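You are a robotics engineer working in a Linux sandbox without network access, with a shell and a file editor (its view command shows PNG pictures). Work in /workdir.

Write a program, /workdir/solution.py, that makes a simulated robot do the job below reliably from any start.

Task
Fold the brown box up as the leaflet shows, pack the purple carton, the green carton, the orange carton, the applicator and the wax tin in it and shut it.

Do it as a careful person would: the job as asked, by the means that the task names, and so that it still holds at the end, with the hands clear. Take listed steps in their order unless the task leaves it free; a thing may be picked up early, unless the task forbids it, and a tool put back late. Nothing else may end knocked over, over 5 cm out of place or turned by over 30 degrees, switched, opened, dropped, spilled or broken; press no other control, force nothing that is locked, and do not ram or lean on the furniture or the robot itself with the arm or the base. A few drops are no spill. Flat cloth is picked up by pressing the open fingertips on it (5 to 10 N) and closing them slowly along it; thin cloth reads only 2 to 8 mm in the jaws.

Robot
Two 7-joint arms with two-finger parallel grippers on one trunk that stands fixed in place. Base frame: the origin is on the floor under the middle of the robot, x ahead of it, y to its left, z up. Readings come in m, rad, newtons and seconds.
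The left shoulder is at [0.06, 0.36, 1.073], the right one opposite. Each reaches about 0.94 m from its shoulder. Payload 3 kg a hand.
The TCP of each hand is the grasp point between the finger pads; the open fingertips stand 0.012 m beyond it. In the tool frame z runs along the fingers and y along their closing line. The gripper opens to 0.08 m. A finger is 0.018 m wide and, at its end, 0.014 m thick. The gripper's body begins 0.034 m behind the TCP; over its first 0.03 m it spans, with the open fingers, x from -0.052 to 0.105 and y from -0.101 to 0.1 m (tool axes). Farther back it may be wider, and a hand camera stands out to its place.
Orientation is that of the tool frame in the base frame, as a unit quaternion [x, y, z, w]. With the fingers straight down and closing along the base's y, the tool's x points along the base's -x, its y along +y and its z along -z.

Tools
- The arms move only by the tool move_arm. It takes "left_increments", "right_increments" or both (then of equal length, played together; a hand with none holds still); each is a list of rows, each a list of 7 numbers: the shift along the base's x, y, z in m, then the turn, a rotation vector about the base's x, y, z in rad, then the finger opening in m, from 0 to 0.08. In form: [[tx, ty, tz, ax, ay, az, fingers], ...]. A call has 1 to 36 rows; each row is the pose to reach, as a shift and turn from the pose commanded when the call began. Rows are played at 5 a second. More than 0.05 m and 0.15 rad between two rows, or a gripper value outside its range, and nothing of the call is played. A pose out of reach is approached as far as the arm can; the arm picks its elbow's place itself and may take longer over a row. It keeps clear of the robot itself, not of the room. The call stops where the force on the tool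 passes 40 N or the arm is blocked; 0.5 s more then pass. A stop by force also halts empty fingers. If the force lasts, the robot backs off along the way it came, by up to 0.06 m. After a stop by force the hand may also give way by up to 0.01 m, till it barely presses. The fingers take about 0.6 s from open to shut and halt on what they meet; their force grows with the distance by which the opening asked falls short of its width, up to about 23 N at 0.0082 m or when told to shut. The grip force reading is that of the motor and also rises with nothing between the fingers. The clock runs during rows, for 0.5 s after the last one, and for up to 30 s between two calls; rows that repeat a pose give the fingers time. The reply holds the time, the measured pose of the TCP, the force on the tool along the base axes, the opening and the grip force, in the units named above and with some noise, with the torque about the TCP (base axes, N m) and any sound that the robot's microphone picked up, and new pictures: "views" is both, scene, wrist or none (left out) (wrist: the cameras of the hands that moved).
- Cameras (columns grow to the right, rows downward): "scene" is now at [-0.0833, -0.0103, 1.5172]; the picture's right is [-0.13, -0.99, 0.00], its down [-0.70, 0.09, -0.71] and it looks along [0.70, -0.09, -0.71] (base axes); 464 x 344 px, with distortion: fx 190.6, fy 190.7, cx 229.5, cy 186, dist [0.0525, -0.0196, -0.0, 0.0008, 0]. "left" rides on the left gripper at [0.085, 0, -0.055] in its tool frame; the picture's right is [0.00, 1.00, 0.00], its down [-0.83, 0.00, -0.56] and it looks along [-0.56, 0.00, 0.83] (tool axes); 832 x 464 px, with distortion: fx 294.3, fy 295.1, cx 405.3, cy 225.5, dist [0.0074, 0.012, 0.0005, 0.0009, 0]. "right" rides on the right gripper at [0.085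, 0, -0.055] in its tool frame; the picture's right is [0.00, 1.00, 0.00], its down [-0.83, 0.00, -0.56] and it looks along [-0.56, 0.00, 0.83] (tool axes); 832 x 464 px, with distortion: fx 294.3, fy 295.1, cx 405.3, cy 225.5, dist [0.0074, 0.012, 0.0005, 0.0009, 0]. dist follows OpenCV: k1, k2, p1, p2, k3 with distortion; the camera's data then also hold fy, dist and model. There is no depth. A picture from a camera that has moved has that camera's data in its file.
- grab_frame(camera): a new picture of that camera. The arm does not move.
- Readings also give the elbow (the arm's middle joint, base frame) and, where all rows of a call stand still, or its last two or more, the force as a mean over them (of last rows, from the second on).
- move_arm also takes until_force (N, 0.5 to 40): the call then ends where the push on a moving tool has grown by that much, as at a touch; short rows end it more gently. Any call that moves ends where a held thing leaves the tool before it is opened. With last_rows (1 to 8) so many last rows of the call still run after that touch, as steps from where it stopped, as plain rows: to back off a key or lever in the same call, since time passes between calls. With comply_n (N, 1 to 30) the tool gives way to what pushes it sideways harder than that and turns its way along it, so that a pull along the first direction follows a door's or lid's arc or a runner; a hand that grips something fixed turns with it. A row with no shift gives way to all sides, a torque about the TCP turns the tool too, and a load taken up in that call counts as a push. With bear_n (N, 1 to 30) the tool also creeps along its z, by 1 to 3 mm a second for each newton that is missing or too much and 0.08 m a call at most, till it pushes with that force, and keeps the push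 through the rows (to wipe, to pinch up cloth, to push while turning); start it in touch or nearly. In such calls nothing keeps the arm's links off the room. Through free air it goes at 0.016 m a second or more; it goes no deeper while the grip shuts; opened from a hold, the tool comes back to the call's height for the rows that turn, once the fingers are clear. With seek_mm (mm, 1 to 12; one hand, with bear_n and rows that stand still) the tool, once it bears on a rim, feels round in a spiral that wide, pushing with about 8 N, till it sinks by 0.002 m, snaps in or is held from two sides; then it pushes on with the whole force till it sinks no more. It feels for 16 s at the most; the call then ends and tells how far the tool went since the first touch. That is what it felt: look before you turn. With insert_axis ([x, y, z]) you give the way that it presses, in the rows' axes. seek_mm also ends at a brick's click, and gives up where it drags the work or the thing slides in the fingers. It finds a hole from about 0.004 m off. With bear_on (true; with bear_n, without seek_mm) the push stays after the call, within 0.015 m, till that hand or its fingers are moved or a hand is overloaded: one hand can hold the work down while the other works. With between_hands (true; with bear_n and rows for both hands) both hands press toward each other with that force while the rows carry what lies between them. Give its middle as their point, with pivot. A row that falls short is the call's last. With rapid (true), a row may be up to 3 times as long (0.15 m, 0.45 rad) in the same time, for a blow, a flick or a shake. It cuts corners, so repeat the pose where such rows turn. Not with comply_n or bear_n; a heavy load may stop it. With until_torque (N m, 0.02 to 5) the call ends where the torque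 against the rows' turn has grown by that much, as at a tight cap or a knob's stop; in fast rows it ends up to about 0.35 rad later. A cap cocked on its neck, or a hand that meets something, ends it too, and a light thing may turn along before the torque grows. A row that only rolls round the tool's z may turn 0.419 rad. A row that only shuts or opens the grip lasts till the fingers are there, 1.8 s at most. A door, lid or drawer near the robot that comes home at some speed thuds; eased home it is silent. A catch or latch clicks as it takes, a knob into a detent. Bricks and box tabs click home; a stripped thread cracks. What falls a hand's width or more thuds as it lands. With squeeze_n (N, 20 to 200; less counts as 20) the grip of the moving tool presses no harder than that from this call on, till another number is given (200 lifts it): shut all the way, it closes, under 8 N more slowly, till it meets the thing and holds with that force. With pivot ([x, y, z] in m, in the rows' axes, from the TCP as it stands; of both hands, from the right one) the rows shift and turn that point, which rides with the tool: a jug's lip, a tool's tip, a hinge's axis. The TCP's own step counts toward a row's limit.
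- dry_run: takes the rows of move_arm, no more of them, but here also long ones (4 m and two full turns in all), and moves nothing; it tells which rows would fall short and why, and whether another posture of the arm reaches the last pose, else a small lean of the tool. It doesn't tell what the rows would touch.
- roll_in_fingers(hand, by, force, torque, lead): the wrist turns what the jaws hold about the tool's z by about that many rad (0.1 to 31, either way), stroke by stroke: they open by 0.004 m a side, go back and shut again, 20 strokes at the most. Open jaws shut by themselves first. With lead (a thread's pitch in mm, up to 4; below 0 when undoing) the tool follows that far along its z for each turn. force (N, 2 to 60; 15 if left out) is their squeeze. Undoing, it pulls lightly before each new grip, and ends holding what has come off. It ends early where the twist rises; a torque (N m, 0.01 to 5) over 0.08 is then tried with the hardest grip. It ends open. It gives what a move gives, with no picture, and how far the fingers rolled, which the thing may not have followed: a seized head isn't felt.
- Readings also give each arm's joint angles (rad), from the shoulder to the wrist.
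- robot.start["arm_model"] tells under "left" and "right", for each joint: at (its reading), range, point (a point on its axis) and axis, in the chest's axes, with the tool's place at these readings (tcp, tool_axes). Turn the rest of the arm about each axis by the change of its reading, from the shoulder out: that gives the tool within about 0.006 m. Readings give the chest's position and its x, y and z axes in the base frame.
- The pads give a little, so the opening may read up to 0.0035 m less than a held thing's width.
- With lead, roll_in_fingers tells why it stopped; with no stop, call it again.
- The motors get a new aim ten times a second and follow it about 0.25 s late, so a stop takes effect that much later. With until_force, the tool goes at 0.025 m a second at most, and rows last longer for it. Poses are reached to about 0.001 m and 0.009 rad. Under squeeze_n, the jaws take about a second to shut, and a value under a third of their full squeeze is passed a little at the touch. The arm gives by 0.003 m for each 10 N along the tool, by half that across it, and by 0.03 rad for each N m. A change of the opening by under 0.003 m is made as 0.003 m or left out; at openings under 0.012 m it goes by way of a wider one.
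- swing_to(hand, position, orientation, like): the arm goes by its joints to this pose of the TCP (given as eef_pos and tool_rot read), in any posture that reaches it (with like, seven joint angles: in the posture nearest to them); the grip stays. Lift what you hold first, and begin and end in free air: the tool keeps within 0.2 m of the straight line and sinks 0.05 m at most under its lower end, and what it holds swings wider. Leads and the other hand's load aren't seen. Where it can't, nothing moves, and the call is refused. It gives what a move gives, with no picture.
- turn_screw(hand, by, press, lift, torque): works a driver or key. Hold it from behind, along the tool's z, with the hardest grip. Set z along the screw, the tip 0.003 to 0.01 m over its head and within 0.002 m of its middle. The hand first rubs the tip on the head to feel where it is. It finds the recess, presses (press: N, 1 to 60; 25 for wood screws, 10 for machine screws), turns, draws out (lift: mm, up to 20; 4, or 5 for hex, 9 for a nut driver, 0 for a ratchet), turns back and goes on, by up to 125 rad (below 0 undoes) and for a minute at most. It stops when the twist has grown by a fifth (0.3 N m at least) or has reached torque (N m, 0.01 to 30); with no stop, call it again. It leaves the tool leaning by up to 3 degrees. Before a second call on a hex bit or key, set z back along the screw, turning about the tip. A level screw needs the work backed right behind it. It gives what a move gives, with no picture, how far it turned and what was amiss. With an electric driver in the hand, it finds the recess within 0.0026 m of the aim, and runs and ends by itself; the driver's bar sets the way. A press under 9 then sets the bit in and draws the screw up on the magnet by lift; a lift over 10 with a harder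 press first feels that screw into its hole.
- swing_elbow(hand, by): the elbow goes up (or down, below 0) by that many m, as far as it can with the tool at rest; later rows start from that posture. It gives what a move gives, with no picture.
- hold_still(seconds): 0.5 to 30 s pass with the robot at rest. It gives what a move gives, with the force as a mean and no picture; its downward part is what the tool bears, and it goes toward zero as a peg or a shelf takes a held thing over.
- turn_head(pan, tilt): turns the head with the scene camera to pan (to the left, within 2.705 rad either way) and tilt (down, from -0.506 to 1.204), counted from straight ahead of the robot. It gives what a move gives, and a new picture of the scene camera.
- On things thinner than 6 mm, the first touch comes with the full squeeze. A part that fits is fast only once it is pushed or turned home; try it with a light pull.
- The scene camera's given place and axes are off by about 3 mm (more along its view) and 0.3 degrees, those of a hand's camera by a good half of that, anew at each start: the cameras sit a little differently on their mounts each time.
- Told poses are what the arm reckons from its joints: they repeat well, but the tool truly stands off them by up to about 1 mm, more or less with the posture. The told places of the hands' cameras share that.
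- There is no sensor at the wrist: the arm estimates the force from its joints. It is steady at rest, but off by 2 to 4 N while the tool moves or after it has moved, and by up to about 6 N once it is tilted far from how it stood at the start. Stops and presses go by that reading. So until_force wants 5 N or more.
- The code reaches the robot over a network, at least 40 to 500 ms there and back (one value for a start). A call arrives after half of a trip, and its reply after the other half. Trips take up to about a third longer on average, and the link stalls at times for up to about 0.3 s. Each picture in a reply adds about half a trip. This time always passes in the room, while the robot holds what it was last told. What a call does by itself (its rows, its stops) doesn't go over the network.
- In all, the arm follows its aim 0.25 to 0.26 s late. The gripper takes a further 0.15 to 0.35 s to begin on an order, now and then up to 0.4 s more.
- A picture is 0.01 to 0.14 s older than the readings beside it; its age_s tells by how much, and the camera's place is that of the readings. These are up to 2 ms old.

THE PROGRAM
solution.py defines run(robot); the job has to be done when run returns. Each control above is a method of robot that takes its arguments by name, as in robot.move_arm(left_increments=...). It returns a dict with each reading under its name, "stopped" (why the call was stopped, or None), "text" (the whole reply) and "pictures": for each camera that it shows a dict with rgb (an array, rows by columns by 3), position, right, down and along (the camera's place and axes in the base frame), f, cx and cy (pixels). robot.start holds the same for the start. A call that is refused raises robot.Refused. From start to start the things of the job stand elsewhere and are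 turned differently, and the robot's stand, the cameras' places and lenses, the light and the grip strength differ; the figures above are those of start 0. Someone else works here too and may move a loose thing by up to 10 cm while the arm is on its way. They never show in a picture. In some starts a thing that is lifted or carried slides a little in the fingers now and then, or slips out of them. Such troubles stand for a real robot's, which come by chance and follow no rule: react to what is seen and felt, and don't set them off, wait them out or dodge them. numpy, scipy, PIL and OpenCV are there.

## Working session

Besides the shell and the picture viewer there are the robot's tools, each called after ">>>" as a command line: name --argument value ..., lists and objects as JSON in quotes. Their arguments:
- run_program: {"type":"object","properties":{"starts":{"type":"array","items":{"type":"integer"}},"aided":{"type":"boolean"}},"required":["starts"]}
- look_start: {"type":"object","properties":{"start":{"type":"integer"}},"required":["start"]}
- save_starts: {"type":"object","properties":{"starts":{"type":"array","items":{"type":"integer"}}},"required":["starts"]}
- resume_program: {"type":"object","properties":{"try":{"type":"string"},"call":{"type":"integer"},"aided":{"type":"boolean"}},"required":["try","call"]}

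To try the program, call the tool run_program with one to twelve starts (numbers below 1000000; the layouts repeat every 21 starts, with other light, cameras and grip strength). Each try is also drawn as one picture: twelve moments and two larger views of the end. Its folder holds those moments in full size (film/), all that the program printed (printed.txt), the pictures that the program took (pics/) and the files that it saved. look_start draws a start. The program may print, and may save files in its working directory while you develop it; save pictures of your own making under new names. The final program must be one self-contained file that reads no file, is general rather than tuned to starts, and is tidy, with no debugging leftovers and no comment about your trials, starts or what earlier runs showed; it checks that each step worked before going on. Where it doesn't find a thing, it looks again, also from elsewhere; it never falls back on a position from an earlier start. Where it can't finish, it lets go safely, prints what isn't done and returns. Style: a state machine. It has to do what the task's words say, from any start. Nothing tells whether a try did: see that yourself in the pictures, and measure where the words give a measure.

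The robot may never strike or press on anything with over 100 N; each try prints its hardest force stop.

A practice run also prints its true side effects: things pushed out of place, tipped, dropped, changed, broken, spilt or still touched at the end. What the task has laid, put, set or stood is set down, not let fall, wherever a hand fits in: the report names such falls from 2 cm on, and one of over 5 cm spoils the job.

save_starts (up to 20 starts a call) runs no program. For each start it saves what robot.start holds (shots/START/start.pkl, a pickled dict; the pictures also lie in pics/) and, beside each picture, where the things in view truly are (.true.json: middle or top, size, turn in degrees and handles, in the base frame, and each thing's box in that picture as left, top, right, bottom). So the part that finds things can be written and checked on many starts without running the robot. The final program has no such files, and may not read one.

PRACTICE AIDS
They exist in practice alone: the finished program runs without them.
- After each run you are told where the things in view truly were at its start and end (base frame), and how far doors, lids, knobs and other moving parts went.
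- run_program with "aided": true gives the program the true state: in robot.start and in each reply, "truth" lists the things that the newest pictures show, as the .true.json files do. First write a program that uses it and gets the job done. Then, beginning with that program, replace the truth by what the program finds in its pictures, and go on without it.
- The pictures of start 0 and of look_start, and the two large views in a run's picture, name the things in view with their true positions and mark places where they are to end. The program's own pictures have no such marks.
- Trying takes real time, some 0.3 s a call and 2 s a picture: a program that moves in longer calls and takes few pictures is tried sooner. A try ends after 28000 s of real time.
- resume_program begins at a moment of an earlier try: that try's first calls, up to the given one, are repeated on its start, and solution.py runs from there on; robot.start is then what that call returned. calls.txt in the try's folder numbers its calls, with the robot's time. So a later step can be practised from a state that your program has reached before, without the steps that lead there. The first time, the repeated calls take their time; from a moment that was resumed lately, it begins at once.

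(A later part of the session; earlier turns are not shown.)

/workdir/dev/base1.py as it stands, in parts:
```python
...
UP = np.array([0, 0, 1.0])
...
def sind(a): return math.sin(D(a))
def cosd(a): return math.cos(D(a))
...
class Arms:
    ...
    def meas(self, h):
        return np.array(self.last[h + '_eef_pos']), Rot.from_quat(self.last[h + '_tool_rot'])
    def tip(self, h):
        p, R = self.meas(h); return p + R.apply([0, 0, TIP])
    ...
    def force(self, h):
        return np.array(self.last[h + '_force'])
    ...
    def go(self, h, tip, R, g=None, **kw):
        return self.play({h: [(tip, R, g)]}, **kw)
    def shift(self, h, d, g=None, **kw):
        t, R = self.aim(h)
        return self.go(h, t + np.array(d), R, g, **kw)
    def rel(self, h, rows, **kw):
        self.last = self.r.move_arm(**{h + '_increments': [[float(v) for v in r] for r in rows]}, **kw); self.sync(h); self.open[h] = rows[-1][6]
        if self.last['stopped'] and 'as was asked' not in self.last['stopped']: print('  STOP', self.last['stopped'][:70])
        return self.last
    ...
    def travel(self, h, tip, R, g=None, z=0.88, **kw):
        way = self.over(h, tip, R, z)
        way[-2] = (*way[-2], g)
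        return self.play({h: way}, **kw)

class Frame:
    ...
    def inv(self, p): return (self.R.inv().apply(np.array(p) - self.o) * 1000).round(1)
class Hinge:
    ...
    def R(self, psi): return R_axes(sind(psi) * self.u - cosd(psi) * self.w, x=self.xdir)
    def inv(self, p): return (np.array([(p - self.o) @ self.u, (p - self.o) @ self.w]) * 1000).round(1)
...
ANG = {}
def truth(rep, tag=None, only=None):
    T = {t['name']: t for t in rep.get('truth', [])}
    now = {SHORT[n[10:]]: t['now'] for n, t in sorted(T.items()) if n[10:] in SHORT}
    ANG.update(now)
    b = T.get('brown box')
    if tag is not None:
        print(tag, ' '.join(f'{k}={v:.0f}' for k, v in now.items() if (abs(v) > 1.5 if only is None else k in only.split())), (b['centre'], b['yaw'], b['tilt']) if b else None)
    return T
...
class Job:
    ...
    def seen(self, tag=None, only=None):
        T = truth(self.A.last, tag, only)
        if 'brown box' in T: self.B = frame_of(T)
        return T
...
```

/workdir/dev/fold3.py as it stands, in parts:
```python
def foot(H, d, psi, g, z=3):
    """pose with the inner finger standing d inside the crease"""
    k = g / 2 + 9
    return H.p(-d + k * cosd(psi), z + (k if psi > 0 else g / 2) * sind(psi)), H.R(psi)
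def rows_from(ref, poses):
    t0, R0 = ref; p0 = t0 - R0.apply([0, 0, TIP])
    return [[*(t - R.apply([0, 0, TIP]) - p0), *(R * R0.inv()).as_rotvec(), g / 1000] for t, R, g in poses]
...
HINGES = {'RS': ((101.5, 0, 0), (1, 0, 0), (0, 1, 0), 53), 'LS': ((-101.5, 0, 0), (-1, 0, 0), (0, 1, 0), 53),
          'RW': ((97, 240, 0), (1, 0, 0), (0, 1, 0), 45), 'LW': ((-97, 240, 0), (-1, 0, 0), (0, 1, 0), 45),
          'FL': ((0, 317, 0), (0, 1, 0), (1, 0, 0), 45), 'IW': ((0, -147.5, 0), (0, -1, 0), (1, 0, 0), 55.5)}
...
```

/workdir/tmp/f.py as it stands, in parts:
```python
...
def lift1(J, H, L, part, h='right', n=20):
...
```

>>> resume_program --try "026_start0" --call 39 --aided true

```text
start 0: the program ran to its end; ended at 113 s after 10 calls; force stops 2, the hardest at 40 N; side effects: care box right side is still touched; picture: runs/027_start0/film.png
truly, at the start (base frame, m): brown box middle [0.702, -0.223, 0.741], turned 176.0 degrees; purple carton middle [0.873, 0.088, 0.757], turned 68.0 degrees; brown box inside top [0.702, -0.224, 0.743], turned 176.0 degrees; green carton middle [0.813, 0.113, 0.753], turned 68.0 degrees; orange carton middle [0.753, 0.137, 0.754], turned 68.0 degrees; applicator middle [0.699, 0.16, 0.755], turned 68.0 degrees; wax tin middle [0.639, 0.184, 0.754], turned 68.0 degrees; brown box right side middle [0.574, -0.214, 0.741], turned to 0.0 degrees (shut 90.0, open 0.0); brown box right front ear middle [0.583, -0.096, 0.741], turned to -0.0 degrees (shut 90.0, open 0.0); brown box right back ear middle [0.566, -0.331, 0.741], turned to 0.0 degrees (shut 90.0, open 0.0); brown box front wall middle [0.711, -0.105, 0.741], turned to -0.0 degrees (shut 90.0, open 0.0); brown box back wall middle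 [0.694, -0.341, 0.741], turned to -0.0 degrees (shut 90.0, open 0.0); blue goods tray middle [0.757, 0.136, 0.744], turned 68.0 degrees; brown box wall top middle [0.713, -0.075, 0.741], turned to -0.0 degrees (shut 90.0, open 0.0); brown box right lid wing middle [0.568, -0.448, 0.741], turned to 0.0 degrees (shut 90.0, open 0.0); brown box inner wall middle [0.715, -0.046, 0.741], turned to -0.0 degrees (shut 90.0, open 0.0)
truly, at the end (base frame, m): brown box middle [0.741, -0.225, 0.741], turned 173.0 degrees; purple carton middle [0.873, 0.088, 0.757], turned 68.0 degrees; brown box inside top [0.741, -0.227, 0.743], turned 173.0 degrees; green carton middle [0.813, 0.113, 0.753], turned 68.0 degrees; orange carton middle [0.753, 0.137, 0.754], turned 68.0 degrees; applicator middle [0.699, 0.16, 0.755], turned 68.0 degrees; wax tin middle [0.639, 0.184, 0.754], turned 68.0 degrees; brown box right side middle [0.643, -0.214, 0.768], turned to 95.6 degrees (shut 90.0, open 0.0); brown box right front ear middle [0.656, -0.097, 0.768], turned to 0.0 degrees (shut 90.0, open 0.0); brown box right back ear middle [0.629, -0.33, 0.768], turned to 0.1 degrees (shut 90.0, open 0.0); brown box front wall middle [0.755, -0.107, 0.742], turned to 0.1 degrees (shut 90.0, open 0.0); brown box back wall middle [0.728, -0.342, 0.742], turned to 0.2 degrees (shut 90.0, open 0.0); brown box wall top middle [0.758, -0.078, 0.742], turned to -0.0 degrees (shut 90.0, open 0.0); brown box inner wall middle [0.761, -0.049, 0.742], turned to -0.0 degrees (shut 90.0, open 0.0); brown box left side middle [0.868, -0.24, 0.742], turned to 0.1 degrees (shut 90.0, open 0.0); brown box right lid wing middle [0.597, -0.445, 0.742], turned to 0.1 degrees (shut 90.0, open 0.0)
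truly, parts that move: brown box right side turns from 90 (shut) to 0 (open) degrees: 0 at the start, 0 to 96 on the way, 95.6 at the end; brown box right front ear turns from 90 (shut) to 0 (open) degrees: -0 at the start, -0 to -0 on the way, 0 at the end; brown box right back ear turns from 90 (shut) to 0 (open) degrees: 0 at the start, 0 to 0.2 on the way, 0.1 at the end; brown box front wall turns from 90 (shut) to 0 (open) degrees: -0 at the start, -0 to 0.1 on the way, 0.1 at the end; brown box back wall turns from 90 (shut) to 0 (open) degrees: -0 at the start, -0 to 0.2 on the way, 0.2 at the end; brown box wall top turns from 90 (shut) to 0 (open) degrees: -0 at the start, -0 to -0 on the way, -0 at the end; brown box right lid wing turns from 90 (shut) to 0 (open) degrees: 0 at the start, 0 to 0.1 on the way, 0.1 at the end; brown box inner wall turns from 90 (shut) to 0 (open) degrees: -0 at the start, -0 to -0 on the way, -0 at the end
  68.1 [64.2] mv -4 A -44 3.6 psi 25 F 5 19 g 68.0 gf 0
  68.1 [67.8] mv -4 A -44 3.7 psi 27 F 4 21 g 67.0 gf 0
  64.3 [72.6] mv -4 A -44 4.4 psi 30 F 3 20 g 64.3 gf 0
  60.2 [74.4] mv -4 A -44 5.0 psi 30 F 5 25 g 62.6 gf 5
  57.2 [81.3] mv -4 A -44 4.6 psi 30 F 3 23 g 58.1 gf 2
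  54.1 [83.2] mv -4 A -44 5.3 psi 31 F 4 27 g 56.7 gf 6
  51.1 [85.7] mv -4 A -44 6.1 psi 31 F 5 28 g 54.5 gf 9
  48.0 [84.3] mv -5 A -48 4.1 psi 31 F 4 32 g 58.6 gf 1
  45.0 [92.0] mv -5 A -47 9.8 psi 30 F 2 34 g 48.9 gf 9
  41.9 [96.0] mv -5 A -48 12.1 psi 30 F -1 37 g 45.6 gf 9
time_s: 112.9
left_eef_pos: [0.5932, 0.2475, 1.0737]
left_tool_rot: [0.0, 1.0, 0.0, 0.0]
left_force: [0.3, -0.5, 0.8]
left_ft_torque: [0.07, 0.0, 0.14]
left_opening: 0.0799
left_gripper_force: 0.1
left_joint angles: [0.15, -0.007, 0.058, 2.07, 0.0, 1.079, 0.206]
left_elbow: [0.139, 0.3429, 1.3901]
right_eef_pos: [0.6616, -0.2157, 0.7783]
right_tool_rot: [-0.647, 0.718, 0.193, -0.169]
right_force: [0.3, -5.3, 37.3]
right_ft_torque: [0.21, 0.61, -0.05]
right_opening: 0.0456
right_gripper_force: 8.7
right_joint angles: [-0.052, 0.949, 0.321, 1.398, -0.103, 1.323, -1.208]
right_elbow: [0.3639, -0.3501, 1.1929]
right joints allow a turn about the tool's z of: [3.665, -2.793]
chest position: [-0.0007, 0.0001, 1.0731]
chest axes: [[1.0, 0.0, 0.0008], [0.0, 1.0, -0.0002], [-0.0008, 0.0002, 1.0]]
head pan, tilt: [-0.127, 0.784]
stops so far: 2, the hardest at 40 N
```

```bash
cd /workdir
python3 - <<'E'
from PIL import Image
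a=Image.open('runs/025_start0/pics/053_right.png').rotate(180).crop((320,20,520,180)).resize((800,640),Image.LANCZOS)
b=Image.open('runs/025_start0/pics/007_right.png').rotate(180).crop((520,20,720,180)).resize((800,640),Image.LANCZOS)
M=Image.new('RGB',(1600,640));M.paste(a,(0,0));M.paste(b,(800,0));M=M.point(lambda v:255*(v/255)**0.6);M.save('tmp/a.png')
E
```

```text
(no output)
```

View /workdir/tmp/a.png

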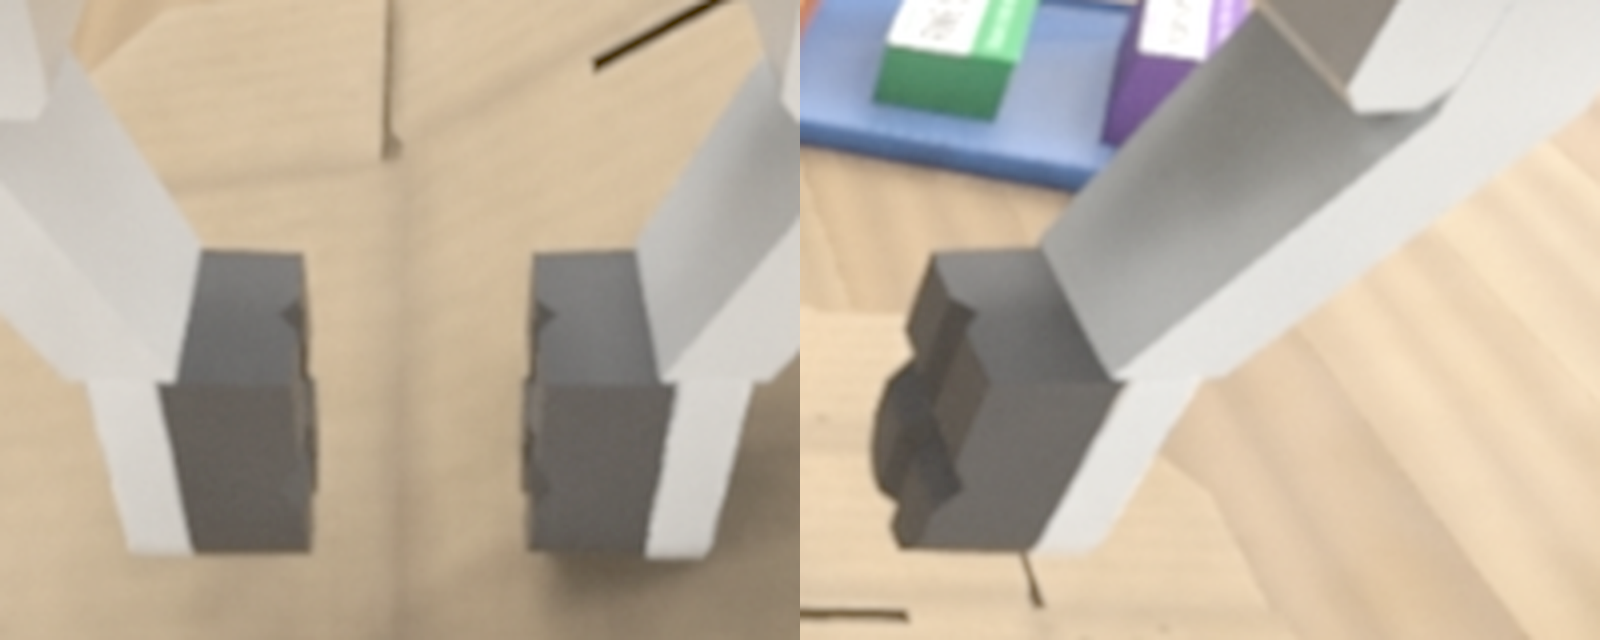

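```bash
cd /workdir && cat dev/base1.py dev/fold3.py > solution.py; cat >> solution.py <<'E'
def trial(J, part, sq, n, rate, top=8.5, dpsi=0, g=None, h='right'):
    o, u, x, L = HINGES[part]; H = Hinge(J.B, o, u, x)
    A = J.A; g = g or L + 17; d = g + 9 - L; psi = -math.degrees(3.8 / (g + 9))
    A.travel(h, *foot(H, d - 4, psi, g, 10), g / 1000, z=0.8)
    A.go(h, *foot(H, d - 4, psi, g, 0), step=0.001, until_force=5)
    z0 = H.inv(A.tip(h))[1]; p0 = math.degrees(math.asin(A.meas(h)[1].apply([0, 0, 1]) @ H.u))
    table = z0 + (g / 2 + 9) * sind(p0)
    A.shift(h, -H.u * 0.0055 + UP * 0.0005, step=0.002)
    ref = foot(H, 0, psi, g); m = 7
    A.rel(h, rows_from(ref, [(*foot(H, 0, psi + (1.0 + dpsi + n * 0.07) * min(1, i / m), g, 3 - (1.2 + 0.45 * n) * min(1, i / m)), g) for i in range(1, m + 2)]))
    def state(tag):
        rep = A.last; T = truth(rep); R = A.meas(h)[1]; p = math.degrees(math.asin(R.apply([0, 0, 1]) @ H.u)); t = H.inv(A.tip(h)); gg = rep[h + '_opening'] * 1000; f = A.force(h)
        zb = t[1] + gg / 2 * sind(p) - table; th = ANG[part]
        return f'{tag} th {th:.1f} psi {p:.1f} zB {zb:.1f} ov {1.5 + L * sind(th) + 1.5 * cosd(th) - zb:.1f} F {f @ H.u:.0f},{f[2]:.0f} g {gg:.1f} gf {rep[h + "_gripper_force"]:.0f}'
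    ga = g - sq
    A.rel(h, [[*(-H.u * 0.0005), 0, 0, 0, ga / 1000]] * 3); s1 = state('|'); g1 = A.last[h + '_opening'] * 1000
    A.rel(h, rows_from(foot(H, 0, 0, g1), [(*foot(H, 0, p, g1), ga) for p in list(np.arange(rate / 2, top, rate)) + [top]]), views='wrist')
    print(part, sq, n, rate, s1[10:], state('|'))
    A.rel(h, [[0, 0, z, 0, 0, 0, ga / 1000] for z in (0.005, 0.01)] + [[*(H.u * 0.004 + UP * z), 0, 0, 0, 0.08] for z in (0.013, 0.03, 0.06)], views='wrist'); J.seen()
def run(robot):
    J = Job(robot); A = J.A
    for a, b in (('RS', 'LW'), ('FL', 'RW')):
        for sq, n, rate in ((3.1, 20, 2.5), (4.6, 20, 2.5), (3.1, 14, 2.5), (3.1, 20, 1.0)):
            trial(J, a, sq, n, rate); trial(J, b, sq, n, rate)
E
```

```text
(no output)
```

>>> run_program --starts '[0]' --aided true

```text
start 0: the program ran to its end; ended at 249 s after 112 calls; force stops 0; side effects: none; picture: runs/028_start0/film.png
truly, at the start (base frame, m): brown box middle [0.702, -0.223, 0.741], turned 176.0 degrees; purple carton middle [0.873, 0.088, 0.757], turned 68.0 degrees; brown box inside top [0.702, -0.224, 0.743], turned 176.0 degrees; green carton middle [0.813, 0.113, 0.753], turned 68.0 degrees; orange carton middle [0.753, 0.137, 0.754], turned 68.0 degrees; applicator middle [0.699, 0.16, 0.755], turned 68.0 degrees; wax tin middle [0.639, 0.184, 0.754], turned 68.0 degrees; brown box right side middle [0.574, -0.214, 0.741], turned to 0.0 degrees (shut 90.0, open 0.0); brown box right front ear middle [0.583, -0.096, 0.741], turned to -0.0 degrees (shut 90.0, open 0.0); brown box right back ear middle [0.566, -0.331, 0.741], turned to 0.0 degrees (shut 90.0, open 0.0); brown box front wall middle [0.711, -0.105, 0.741], turned to -0.0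 degrees (shut 90.0, open 0.0); brown box back wall middle [0.694, -0.341, 0.741], turned to -0.0 degrees (shut 90.0, open 0.0); blue goods tray middle [0.757, 0.136, 0.744], turned 68.0 degrees; brown box wall top middle [0.713, -0.075, 0.741], turned to -0.0 degrees (shut 90.0, open 0.0); brown box right lid wing middle [0.568, -0.448, 0.741], turned to 0.0 degrees (shut 90.0, open 0.0); brown box inner wall middle [0.715, -0.046, 0.741], turned to -0.0 degrees (shut 90.0, open 0.0)
truly, at the end (base frame, m): brown box middle [0.72, -0.215, 0.742], turned 174.0 degrees; purple carton middle [0.873, 0.088, 0.757], turned 68.0 degrees; brown box inside top [0.72, -0.217, 0.743], turned 174.0 degrees; green carton middle [0.813, 0.113, 0.753], turned 68.0 degrees; orange carton middle [0.753, 0.137, 0.754], turned 68.0 degrees; applicator middle [0.699, 0.16, 0.755], turned 68.0 degrees; wax tin middle [0.639, 0.184, 0.754], turned 68.0 degrees; brown box right lid wing middle [0.58, -0.437, 0.742], turned to 0.0 degrees (shut 90.0, open 0.0); brown box lid middle [0.697, -0.445, 0.741], turned to 0.0 degrees (shut 90.0, open 0.0); brown box right back ear middle [0.581, -0.319, 0.742], turned to 0.1 degrees (shut 90.0, open 0.0); brown box lid flap middle [0.687, -0.553, 0.742], turned to 0.1 degrees (shut 90.0, open 0.0); brown box back wall middle [0.709, -0.333, 0.742], turned to -0.0 degrees (shut 90.0, open 0.0); brown box left lid wing middle [0.814, -0.46, 0.742], turned to 0.2 degrees (shut 90.0, open 0.0); brown box right side middle [0.593, -0.202, 0.742], turned to 0.0 degrees (shut 90.0, open 0.0); brown box left back ear middle [0.836, -0.345, 0.742], turned to 0.1 degrees (shut 90.0, open 0.0); brown box left side middle [0.848, -0.228, 0.742], turned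 to 0.1 degrees (shut 90.0, open 0.0)
truly, parts that move: brown box right side turns from 90 (shut) to 0 (open) degrees: 0 at the start, -0.4 to 11.7 on the way, 0 at the end; brown box right front ear turns from 90 (shut) to 0 (open) degrees: -0 at the start, -0 to -0 on the way, 0 at the end; brown box right back ear turns from 90 (shut) to 0 (open) degrees: 0 at the start, 0 to 0.1 on the way, 0.1 at the end; brown box front wall turns from 90 (shut) to 0 (open) degrees: -0 at the start, -0 to -0 on the way, 0 at the end; brown box back wall turns from 90 (shut) to 0 (open) degrees: -0 at the start, -0.1 to 0.1 on the way, -0 at the end; brown box wall top turns from 90 (shut) to 0 (open) degrees: -0 at the start, -0 to -0 on the way, -0 at the end; brown box right lid wing turns from 90 (shut) to 0 (open) degrees: 0 at the start, -0.3 to 12.2 on the way, 0 at the end; brown box inner wall turns from 90 (shut) to 0 (open) degrees: -0 at the start, -0 to -0 on the way, -0 at the end
RS 3.1 20 2.5 si -1.6 zB 0.3 ov 2.9 F 7,20 g 69.7 gf 6 | th 11.5 psi 6.6 zB 11.0 ov 2.5 F 3,16 g 69.1 gf 5
LW 3.1 20 2.5 si -1.1 zB 1.2 ov 1.9 F -3,16 g 61.3 gf 6 | th 0.8 psi 7.2 zB 10.5 ov -6.9 F -3,11 g 58.6 gf 0
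RS 4.6 20 2.5 si -1.6 zB 0.2 ov 3.0 F 6,17 g 69.4 gf 9 | th 11.1 psi 6.2 zB 10.4 ov 2.8 F 5,16 g 68.9 gf 7
LW 4.6 20 2.5 si -1.0 zB 1.4 ov 2.1 F -2,14 g 60.2 gf 7 | th 0.2 psi 7.0 zB 10.5 ov -7.3 F -6,14 g 57.5 gf 1
RS 3.1 14 2.5 si -1.7 zB 0.4 ov 2.7 F 5,12 g 67.8 gf 2 | th 0.3 psi 6.7 zB 11.3 ov -8.0 F -0,11 g 66.7 gf 0
LW 3.1 14 2.5 si -1.5 zB 0.9 ov 2.4 F -3,9 g 60.8 gf 4 | th 1.1 psi 6.8 zB 10.5 ov -6.6 F -0,9 g 59.1 gf 0
RS 3.1 20 1.0 si -1.6 zB 0.6 ov 2.6 F 7,20 g 69.1 gf 6 | th 11.7 psi 6.7 zB 11.1 ov 2.6 F 5,17 g 68.6 gf 5
LW 3.1 20 1.0 si -1.3 zB 0.9 ov 2.8 F -5,15 g 61.0 gf 6 | th 0.1 psi 7.2 zB 10.6 ov -7.5 F -3,14 g 58.6 gf 0
FL 3.1 20 2.5 si -1.2 zB 1.2 ov 1.9 F 0,18 g 61.0 gf 4 | th 0.8 psi 6.7 zB 10.1 ov -6.5 F -2,16 g 58.9 gf 0
RW 3.1 20 2.5 si -2.0 zB 0.0 ov 3.1 F 9,20 g 61.8 gf 6 | th 12.1 psi 6.2 zB 9.5 ov 2.9 F 7,17 g 61.3 gf 5
FL 4.6 20 2.5 si -1.3 zB 1.1 ov 2.5 F -1,17 g 60.8 gf 7 | th 12.1 psi 6.6 zB 9.9 ov 2.5 F 1,16 g 60.2 gf 5
RW 4.6 20 2.5 si -1.9 zB -0.1 ov 3.2 F 7,20 g 61.3 gf 9 | th 12.2 psi 6.4 zB 9.5 ov 3.0 F 7,16 g 60.8 gf 7
FL 3.1 14 2.5 si -2.0 zB 0.5 ov 2.7 F -2,10 g 61.3 gf 6 | th 0.0 psi 6.5 zB 10.3 ov -7.3 F -1,9 g 58.6 gf 0
RW 3.1 14 2.5 si -1.6 zB 0.6 ov 2.8 F 5,14 g 61.3 gf 6 | th 12.2 psi 6.2 zB 9.6 ov 2.9 F 3,12 g 60.8 gf 5
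FL 3.1 20 1.0 si -1.7 zB 0.6 ov 2.5 F 0,16 g 61.0 gf 5 | th 0.1 psi 6.7 zB 9.9 ov -6.9 F -1,16 g 58.6 gf 0
RW 3.1 20 1.0 si -1.9 zB 0.1 ov 3.0 F 8,19 g 61.3 gf 6 | th 11.9 psi 6.1 zB 9.2 ov 3.1 F 6,16 g 60.8 gf 5
```

```bash
cd /workdir; ls; ls dev
```

```text
dev
pics
runs
shots
solution.py
start0
tmp
base0.py
base1.py
fold1.py
fold2.py
fold3.py
kin.py
m.py
viz.py
```

```bash
cd /workdir; cat dev/base1.py
```

```text
import json, math, pickle
import numpy as np
from scipy.spatial.transform import Rotation as Rot
np.set_printoptions(precision=4, suppress=True, linewidth=160)
HANDS = ('left', 'right')
TIP = 0.012
UP = np.array([0, 0, 1.0])
D = math.radians
SHOULDER = {'left': np.array([0.06, 0.36, 1.073]), 'right': np.array([0.06, -0.36, 1.073])}
def sind(a): return math.sin(D(a))
def cosd(a): return math.cos(D(a))
def unit(v):
    v = np.asarray(v, float); return v / np.linalg.norm(v)
def R_axes(z, x=None, y=None):
    z = unit(z)
    if x is not None:
        y = unit(np.cross(z, x)); x = np.cross(y, z)
    else:
        x = unit(np.cross(y, z)); y = np.cross(z, x)
    return Rot.from_matrix(np.column_stack([x, y, z]))
def stretch(h, tip, R):
    z = R.apply([0, 0, 1]); d = tip - 0.219 * z - SHOULDER[h]
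    a = d @ z
    return math.hypot(a, np.linalg.norm(d - a * z) - 0.088)
def extra(rep):
    t = rep['text'].split('head pan')[1].split('\n', 1)
    return t[1][:200] if len(t) > 1 else ''
def yaw_of(h, R):
    """hand's turn about the vertical, unwrapped to the wrist's range"""
    x = R.apply([-1, 0, 0]); z = R.apply([0, 0, 1])
    ax = np.cross(z, -UP); s = np.linalg.norm(ax)
    if s > 1e-6: x = Rot.from_rotvec(ax / s * math.atan2(s, -z[2])).apply(x)
    a = math.atan2(x[1], x[0]); mid = -1.45 if h == 'left' else 1.3
    return mid + (a - mid + math.pi) % (2 * math.pi) - math.pi

class Arms:
    def __init__(self, robot):
        self.r = robot
        self.last = robot.start
        self.pose = {}
        self.open = {h: float(np.clip(robot.start[h + '_opening'], 0, 0.08)) for h in HANDS}
        for h in HANDS: self.sync(h)
    def meas(self, h):
        return np.array(self.last[h + '_eef_pos']), Rot.from_quat(self.last[h + '_tool_rot'])
    def tip(self, h):
        p, R = self.meas(h); return p + R.apply([0, 0, TIP])
    def aim(self, h):
        p, R = self.pose[h]; return p + R.apply([0, 0, TIP]), R
    def force(self, h):
        return np.array(self.last[h + '_force'])
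    def sync(self, h):
        self.pose[h] = self.meas(h)
    def dense(self, h, way, step, turn=0.13):
        t0, R0 = self.aim(h); g = self.open[h]
        out = []
        for w in way:
            t, R = np.array(w[0], float), w[1]
            if len(w) > 2 and w[2] is not None: g = w[2]
            if stretch(h, t, R) > 0.712: print('  far', h, t, round(stretch(h, t, R), 3))
            y0, y1 = yaw_of(h, R0), yaw_of(h, R)
            L0, L1 = R0 * Rot.from_euler('z', y0), R * Rot.from_euler('z', y1)
            rv = (L1 * L0.inv()).as_rotvec()
            n = max(1, int(math.ceil(max(np.linalg.norm(t - t0) / step, (np.linalg.norm(rv) + abs(y1 - y0)) / turn) - 1e-6)))
            for i in range(1, n + 1):
                Ri = Rot.from_rotvec(rv * i / n) * L0 * Rot.from_euler('z', -(y0 + (y1 - y0) * i / n))
                out.append((t0 + (t - t0) * i / n - Ri.apply([0, 0, TIP]), Ri, g))
            t0, R0 = t, R
        return out
    def play(self, ways, step=0.04, views='none', **kw):
        P = {h: self.dense(h, w, step) for h, w in ways.items()}
        n = max(len(d) for d in P.values())
        for h in P: P[h] += [P[h][-1]] * (n - len(P[h]))
        k = 0
        while k < n:
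            m = k + 1
            while m < min(n, k + 36) and all((P[h][m][1] * self.pose[h][1].inv()).magnitude() < 2.8 for h in P): m += 1
            args = {}
            for h, d in P.items():
                p0, R0 = self.pose[h]
                args[h + '_increments'] = [[float(v) for v in (*(p - p0), *(R * R0.inv()).as_rotvec(), g)] for p, R, g in d[k:m]]
            rep = self.last = self.r.move_arm(**args, views=views if m == n else 'none', **kw)
            for h, d in P.items():
                p, R, g = d[m - 1]
                self.pose[h] = (p, R); self.open[h] = g
                if rep['stopped'] or 'bear_n' in kw: self.sync(h)
                else:
                    pm, Rm = self.meas(h)
                    e = np.linalg.norm(p - pm); a = (R * Rm.inv()).magnitude()
                    if e > 0.004 + 0.0006 * np.linalg.norm(self.force(h)) or a > 0.06:
                        print('  short', h, round(e, 4), round(a, 3), extra(rep)); self.sync(h)
            if rep['stopped']:
                if 'as much as was asked' not in rep['stopped']: print('  STOP', rep['stopped'][:70])
                return rep
            k = m
        return rep
    def go(self, h, tip, R, g=None, **kw):
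        return self.play({h: [(tip, R, g)]}, **kw)
    def shift(self, h, d, g=None, **kw):
        t, R = self.aim(h)
        return self.go(h, t + np.array(d), R, g, **kw)
    def rel(self, h, rows, **kw):
        self.last = self.r.move_arm(**{h + '_increments': [[float(v) for v in r] for r in rows]}, **kw); self.sync(h); self.open[h] = rows[-1][6]
        if self.last['stopped'] and 'as was asked' not in self.last['stopped']: print('  STOP', self.last['stopped'][:70])
        return self.last
    def over(self, h, tip, R, z=0.88):
        """waypoints up, across and down"""
        t, R0 = self.aim(h); z = max(z, tip[2])
        way = [([t[0], t[1], z], R0)] if t[2] < z - 0.005 else []
        return way + [([tip[0], tip[1], max(z, tip[2])], R), (tip, R)]
    def travel(self, h, tip, R, g=None, z=0.88, **kw):
        way = self.over(h, tip, R, z)
        way[-2] = (*way[-2], g)
        return self.play({h: way}, **kw)

class Frame:
    def __init__(self, c, yaw):
        self.o = np.array([c[0], c[1], 0.74]); self.R = Rot.from_euler('z', yaw); self.yaw = yaw
    def p(self, x, y, z): return self.o + self.R.apply([x / 1000, y / 1000, z / 1000])
    def v(self, x, y, z): return self.R.apply([x, y, z])
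    def inv(self, p): return (self.R.inv().apply(np.array(p) - self.o) * 1000).round(1)
class Hinge:
    def __init__(self, B, o, u, xdir):
        self.o = B.p(*o); self.u = B.v(*u); self.w = UP; self.xdir = B.v(*xdir)
    def p(self, a, b): return self.o + (self.u * a + self.w * b) / 1000
    def R(self, psi): return R_axes(sind(psi) * self.u - cosd(psi) * self.w, x=self.xdir)
    def inv(self, p): return (np.array([(p - self.o) @ self.u, (p - self.o) @ self.w]) * 1000).round(1)
    def pose(self, pa, pb, psi, g, gcmd=None):
        k = g / 2 + 14
        return (self.p(pa + k * cosd(psi), pb + k * sind(psi)), self.R(psi), (g if gcmd is None else gcmd) / 1000)

SHORT = {'right side': 'RS', 'left side': 'LS', 'right front ear': 'RFE', 'right back ear': 'RBE', 'left front ear': 'LFE', 'left back ear': 'LBE', 'front wall': 'FW', 'wall top': 'WT', 'inner wall': 'IW', 'back wall': 'BW', 'lid': 'LID', 'lid flap': 'FL', 'right lid wing': 'RW', 'left lid wing': 'LW'}
ANG = {}
def truth(rep, tag=None, only=None):
    T = {t['name']: t for t in rep.get('truth', [])}
    now = {SHORT[n[10:]]: t['now'] for n, t in sorted(T.items()) if n[10:] in SHORT}
    ANG.update(now)
    b = T.get('brown box')
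    if tag is not None:
        print(tag, ' '.join(f'{k}={v:.0f}' for k, v in now.items() if (abs(v) > 1.5 if only is None else k in only.split())), (b['centre'], b['yaw'], b['tilt']) if b else None)
    return T
def frame_of(T):
    b = T['brown box']
    ax = [t for n, t in T.items() if n in ('brown box right side', 'brown box left side')]
    return Frame(b['centre'], math.radians(b['yaw']))

class Job:
    def __init__(self, robot):
        self.r = robot; self.A = Arms(robot)
        T = truth(robot.start)
        self.B = frame_of(T) if 'brown box' in T else None
    def see(self, tag=None, only=None, cam='scene'):
        rep = self.r.grab_frame(camera=cam)
        T = truth(rep, tag, only)
        if 'brown box' in T: self.B = frame_of(T)
        return T
    def seen(self, tag=None, only=None):
        T = truth(self.A.last, tag, only)
        if 'brown box' in T: self.B = frame_of(T)
        return T
    def press(self, h, tip, R, g, n, z=0.88, keep=True):
        A = self.A
        A.travel(h, tip + UP * 0.008, R, g, z=z)
        A.go(h, tip + UP * 0.0005, R, step=0.002)
        A.rel(h, [[0, 0, 0, 0, 0, 0, g]] * 7, bear_n=n, **({'bear_on': True} if keep else {}))
    def drag(self, G, at=(0, 20), h='right'):
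        A, B = self.A, self.B
        self.press(h, B.p(*at, 3), R_axes(-UP, x=B.v(1, 0, 0)), 0.08, 10, keep=False)
        t = G.p(*at, 0); t[2] = A.tip(h)[2]
        A.go(h, t, R_axes(-UP, x=G.v(1, 0, 0)), step=0.008, bear_n=10)
        A.shift(h, UP * 0.12, views='wrist'); self.seen('drag')
    def pinch_lift(self, H, L, free=False, h='right', top=29):
        A = self.A
        a = 76 - L; psi = -6 if free else -3.5
        hi = H.pose(-a - 14, 10, psi, 80)
        A.travel(h, *hi)
        if free: A.play({h: [H.pose(-a - 14, 6.5, psi, 80)]}, step=0.002)
        else: A.play({h: [H.pose(-a - 14, 2, psi, 80)]}, step=0.001, until_force=5)
        A.shift(h, -H.u * 0.0055 + UP * 0.0005, step=0.002)
        ax = np.cross(H.u, H.w)
        def piv(k):
            p, R = A.meas(h); e = R.apply([0, 1, 0]); e *= np.sign(e @ H.u)
            return [float(v) for v in R.apply([0, 0, TIP]) + k * e * (A.last[h + '_opening'] / 2 + 0.012)]
        if free: A.rel(h, [[0, 0, 0, 0, 0, 0, 0.08]] * 8, bear_n=20)
        else: A.rel(h, [[0, 0, 0, *(ax * D(t)), 0.08] for t in (1, 2, 2.5, 2.5, 2.5, 2.5)], bear_n=20, pivot=piv(1))
        g = A.last[h + '_opening'] - 0.006
        seq = [2] + list(range(5, top + (5 if free else 1), 4))
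        A.rel(h, [[0, 0, 0, 0, 0, 0, g]] * 3 + [[0, 0, 0, *(ax * D(t)), g - (0.004 if t > 12 else 0)] for t in seq], bear_n=20, pivot=piv(-1))
        t, R = A.aim(h)
        A.play({h: [(t + UP * 0.004, R), (t + UP * 0.008, R, 0.08), (t + UP * 0.02 + H.u * 0.012, R), (t + UP * 0.08 + H.u * 0.012, R)]}, views='wrist'); self.seen('lift')
    def push_over(self, H, L, t0, top, h='right', half=9):
        A = self.A; R = H.R(0)
        def C(th):
            if th < 90: return (H.p(L * cosd(th) + 1.5 + half, max(1.5 + L * sind(th) - 10, 3)), R)
            return (H.p((L - 10) * cosd(th) + 1.5 * sind(th) + half, 1.5 + (L - 10) * sind(th) - 1.5 * cosd(th)), R)
        c = C(t0)[0] + H.u * 0.004
        A.travel(h, c, R, 0.0)
        A.play({h: [C(t) for t in np.linspace(t0, top, 20)]}, views='wrist'); self.seen(f'over {top} {A.force(h)}')
        A.play({h: [C(t) for t in np.linspace(top, 75, 8)] + [(C(75)[0] + UP * 0.06, R)]}, views='wrist'); self.seen('  rel')
```

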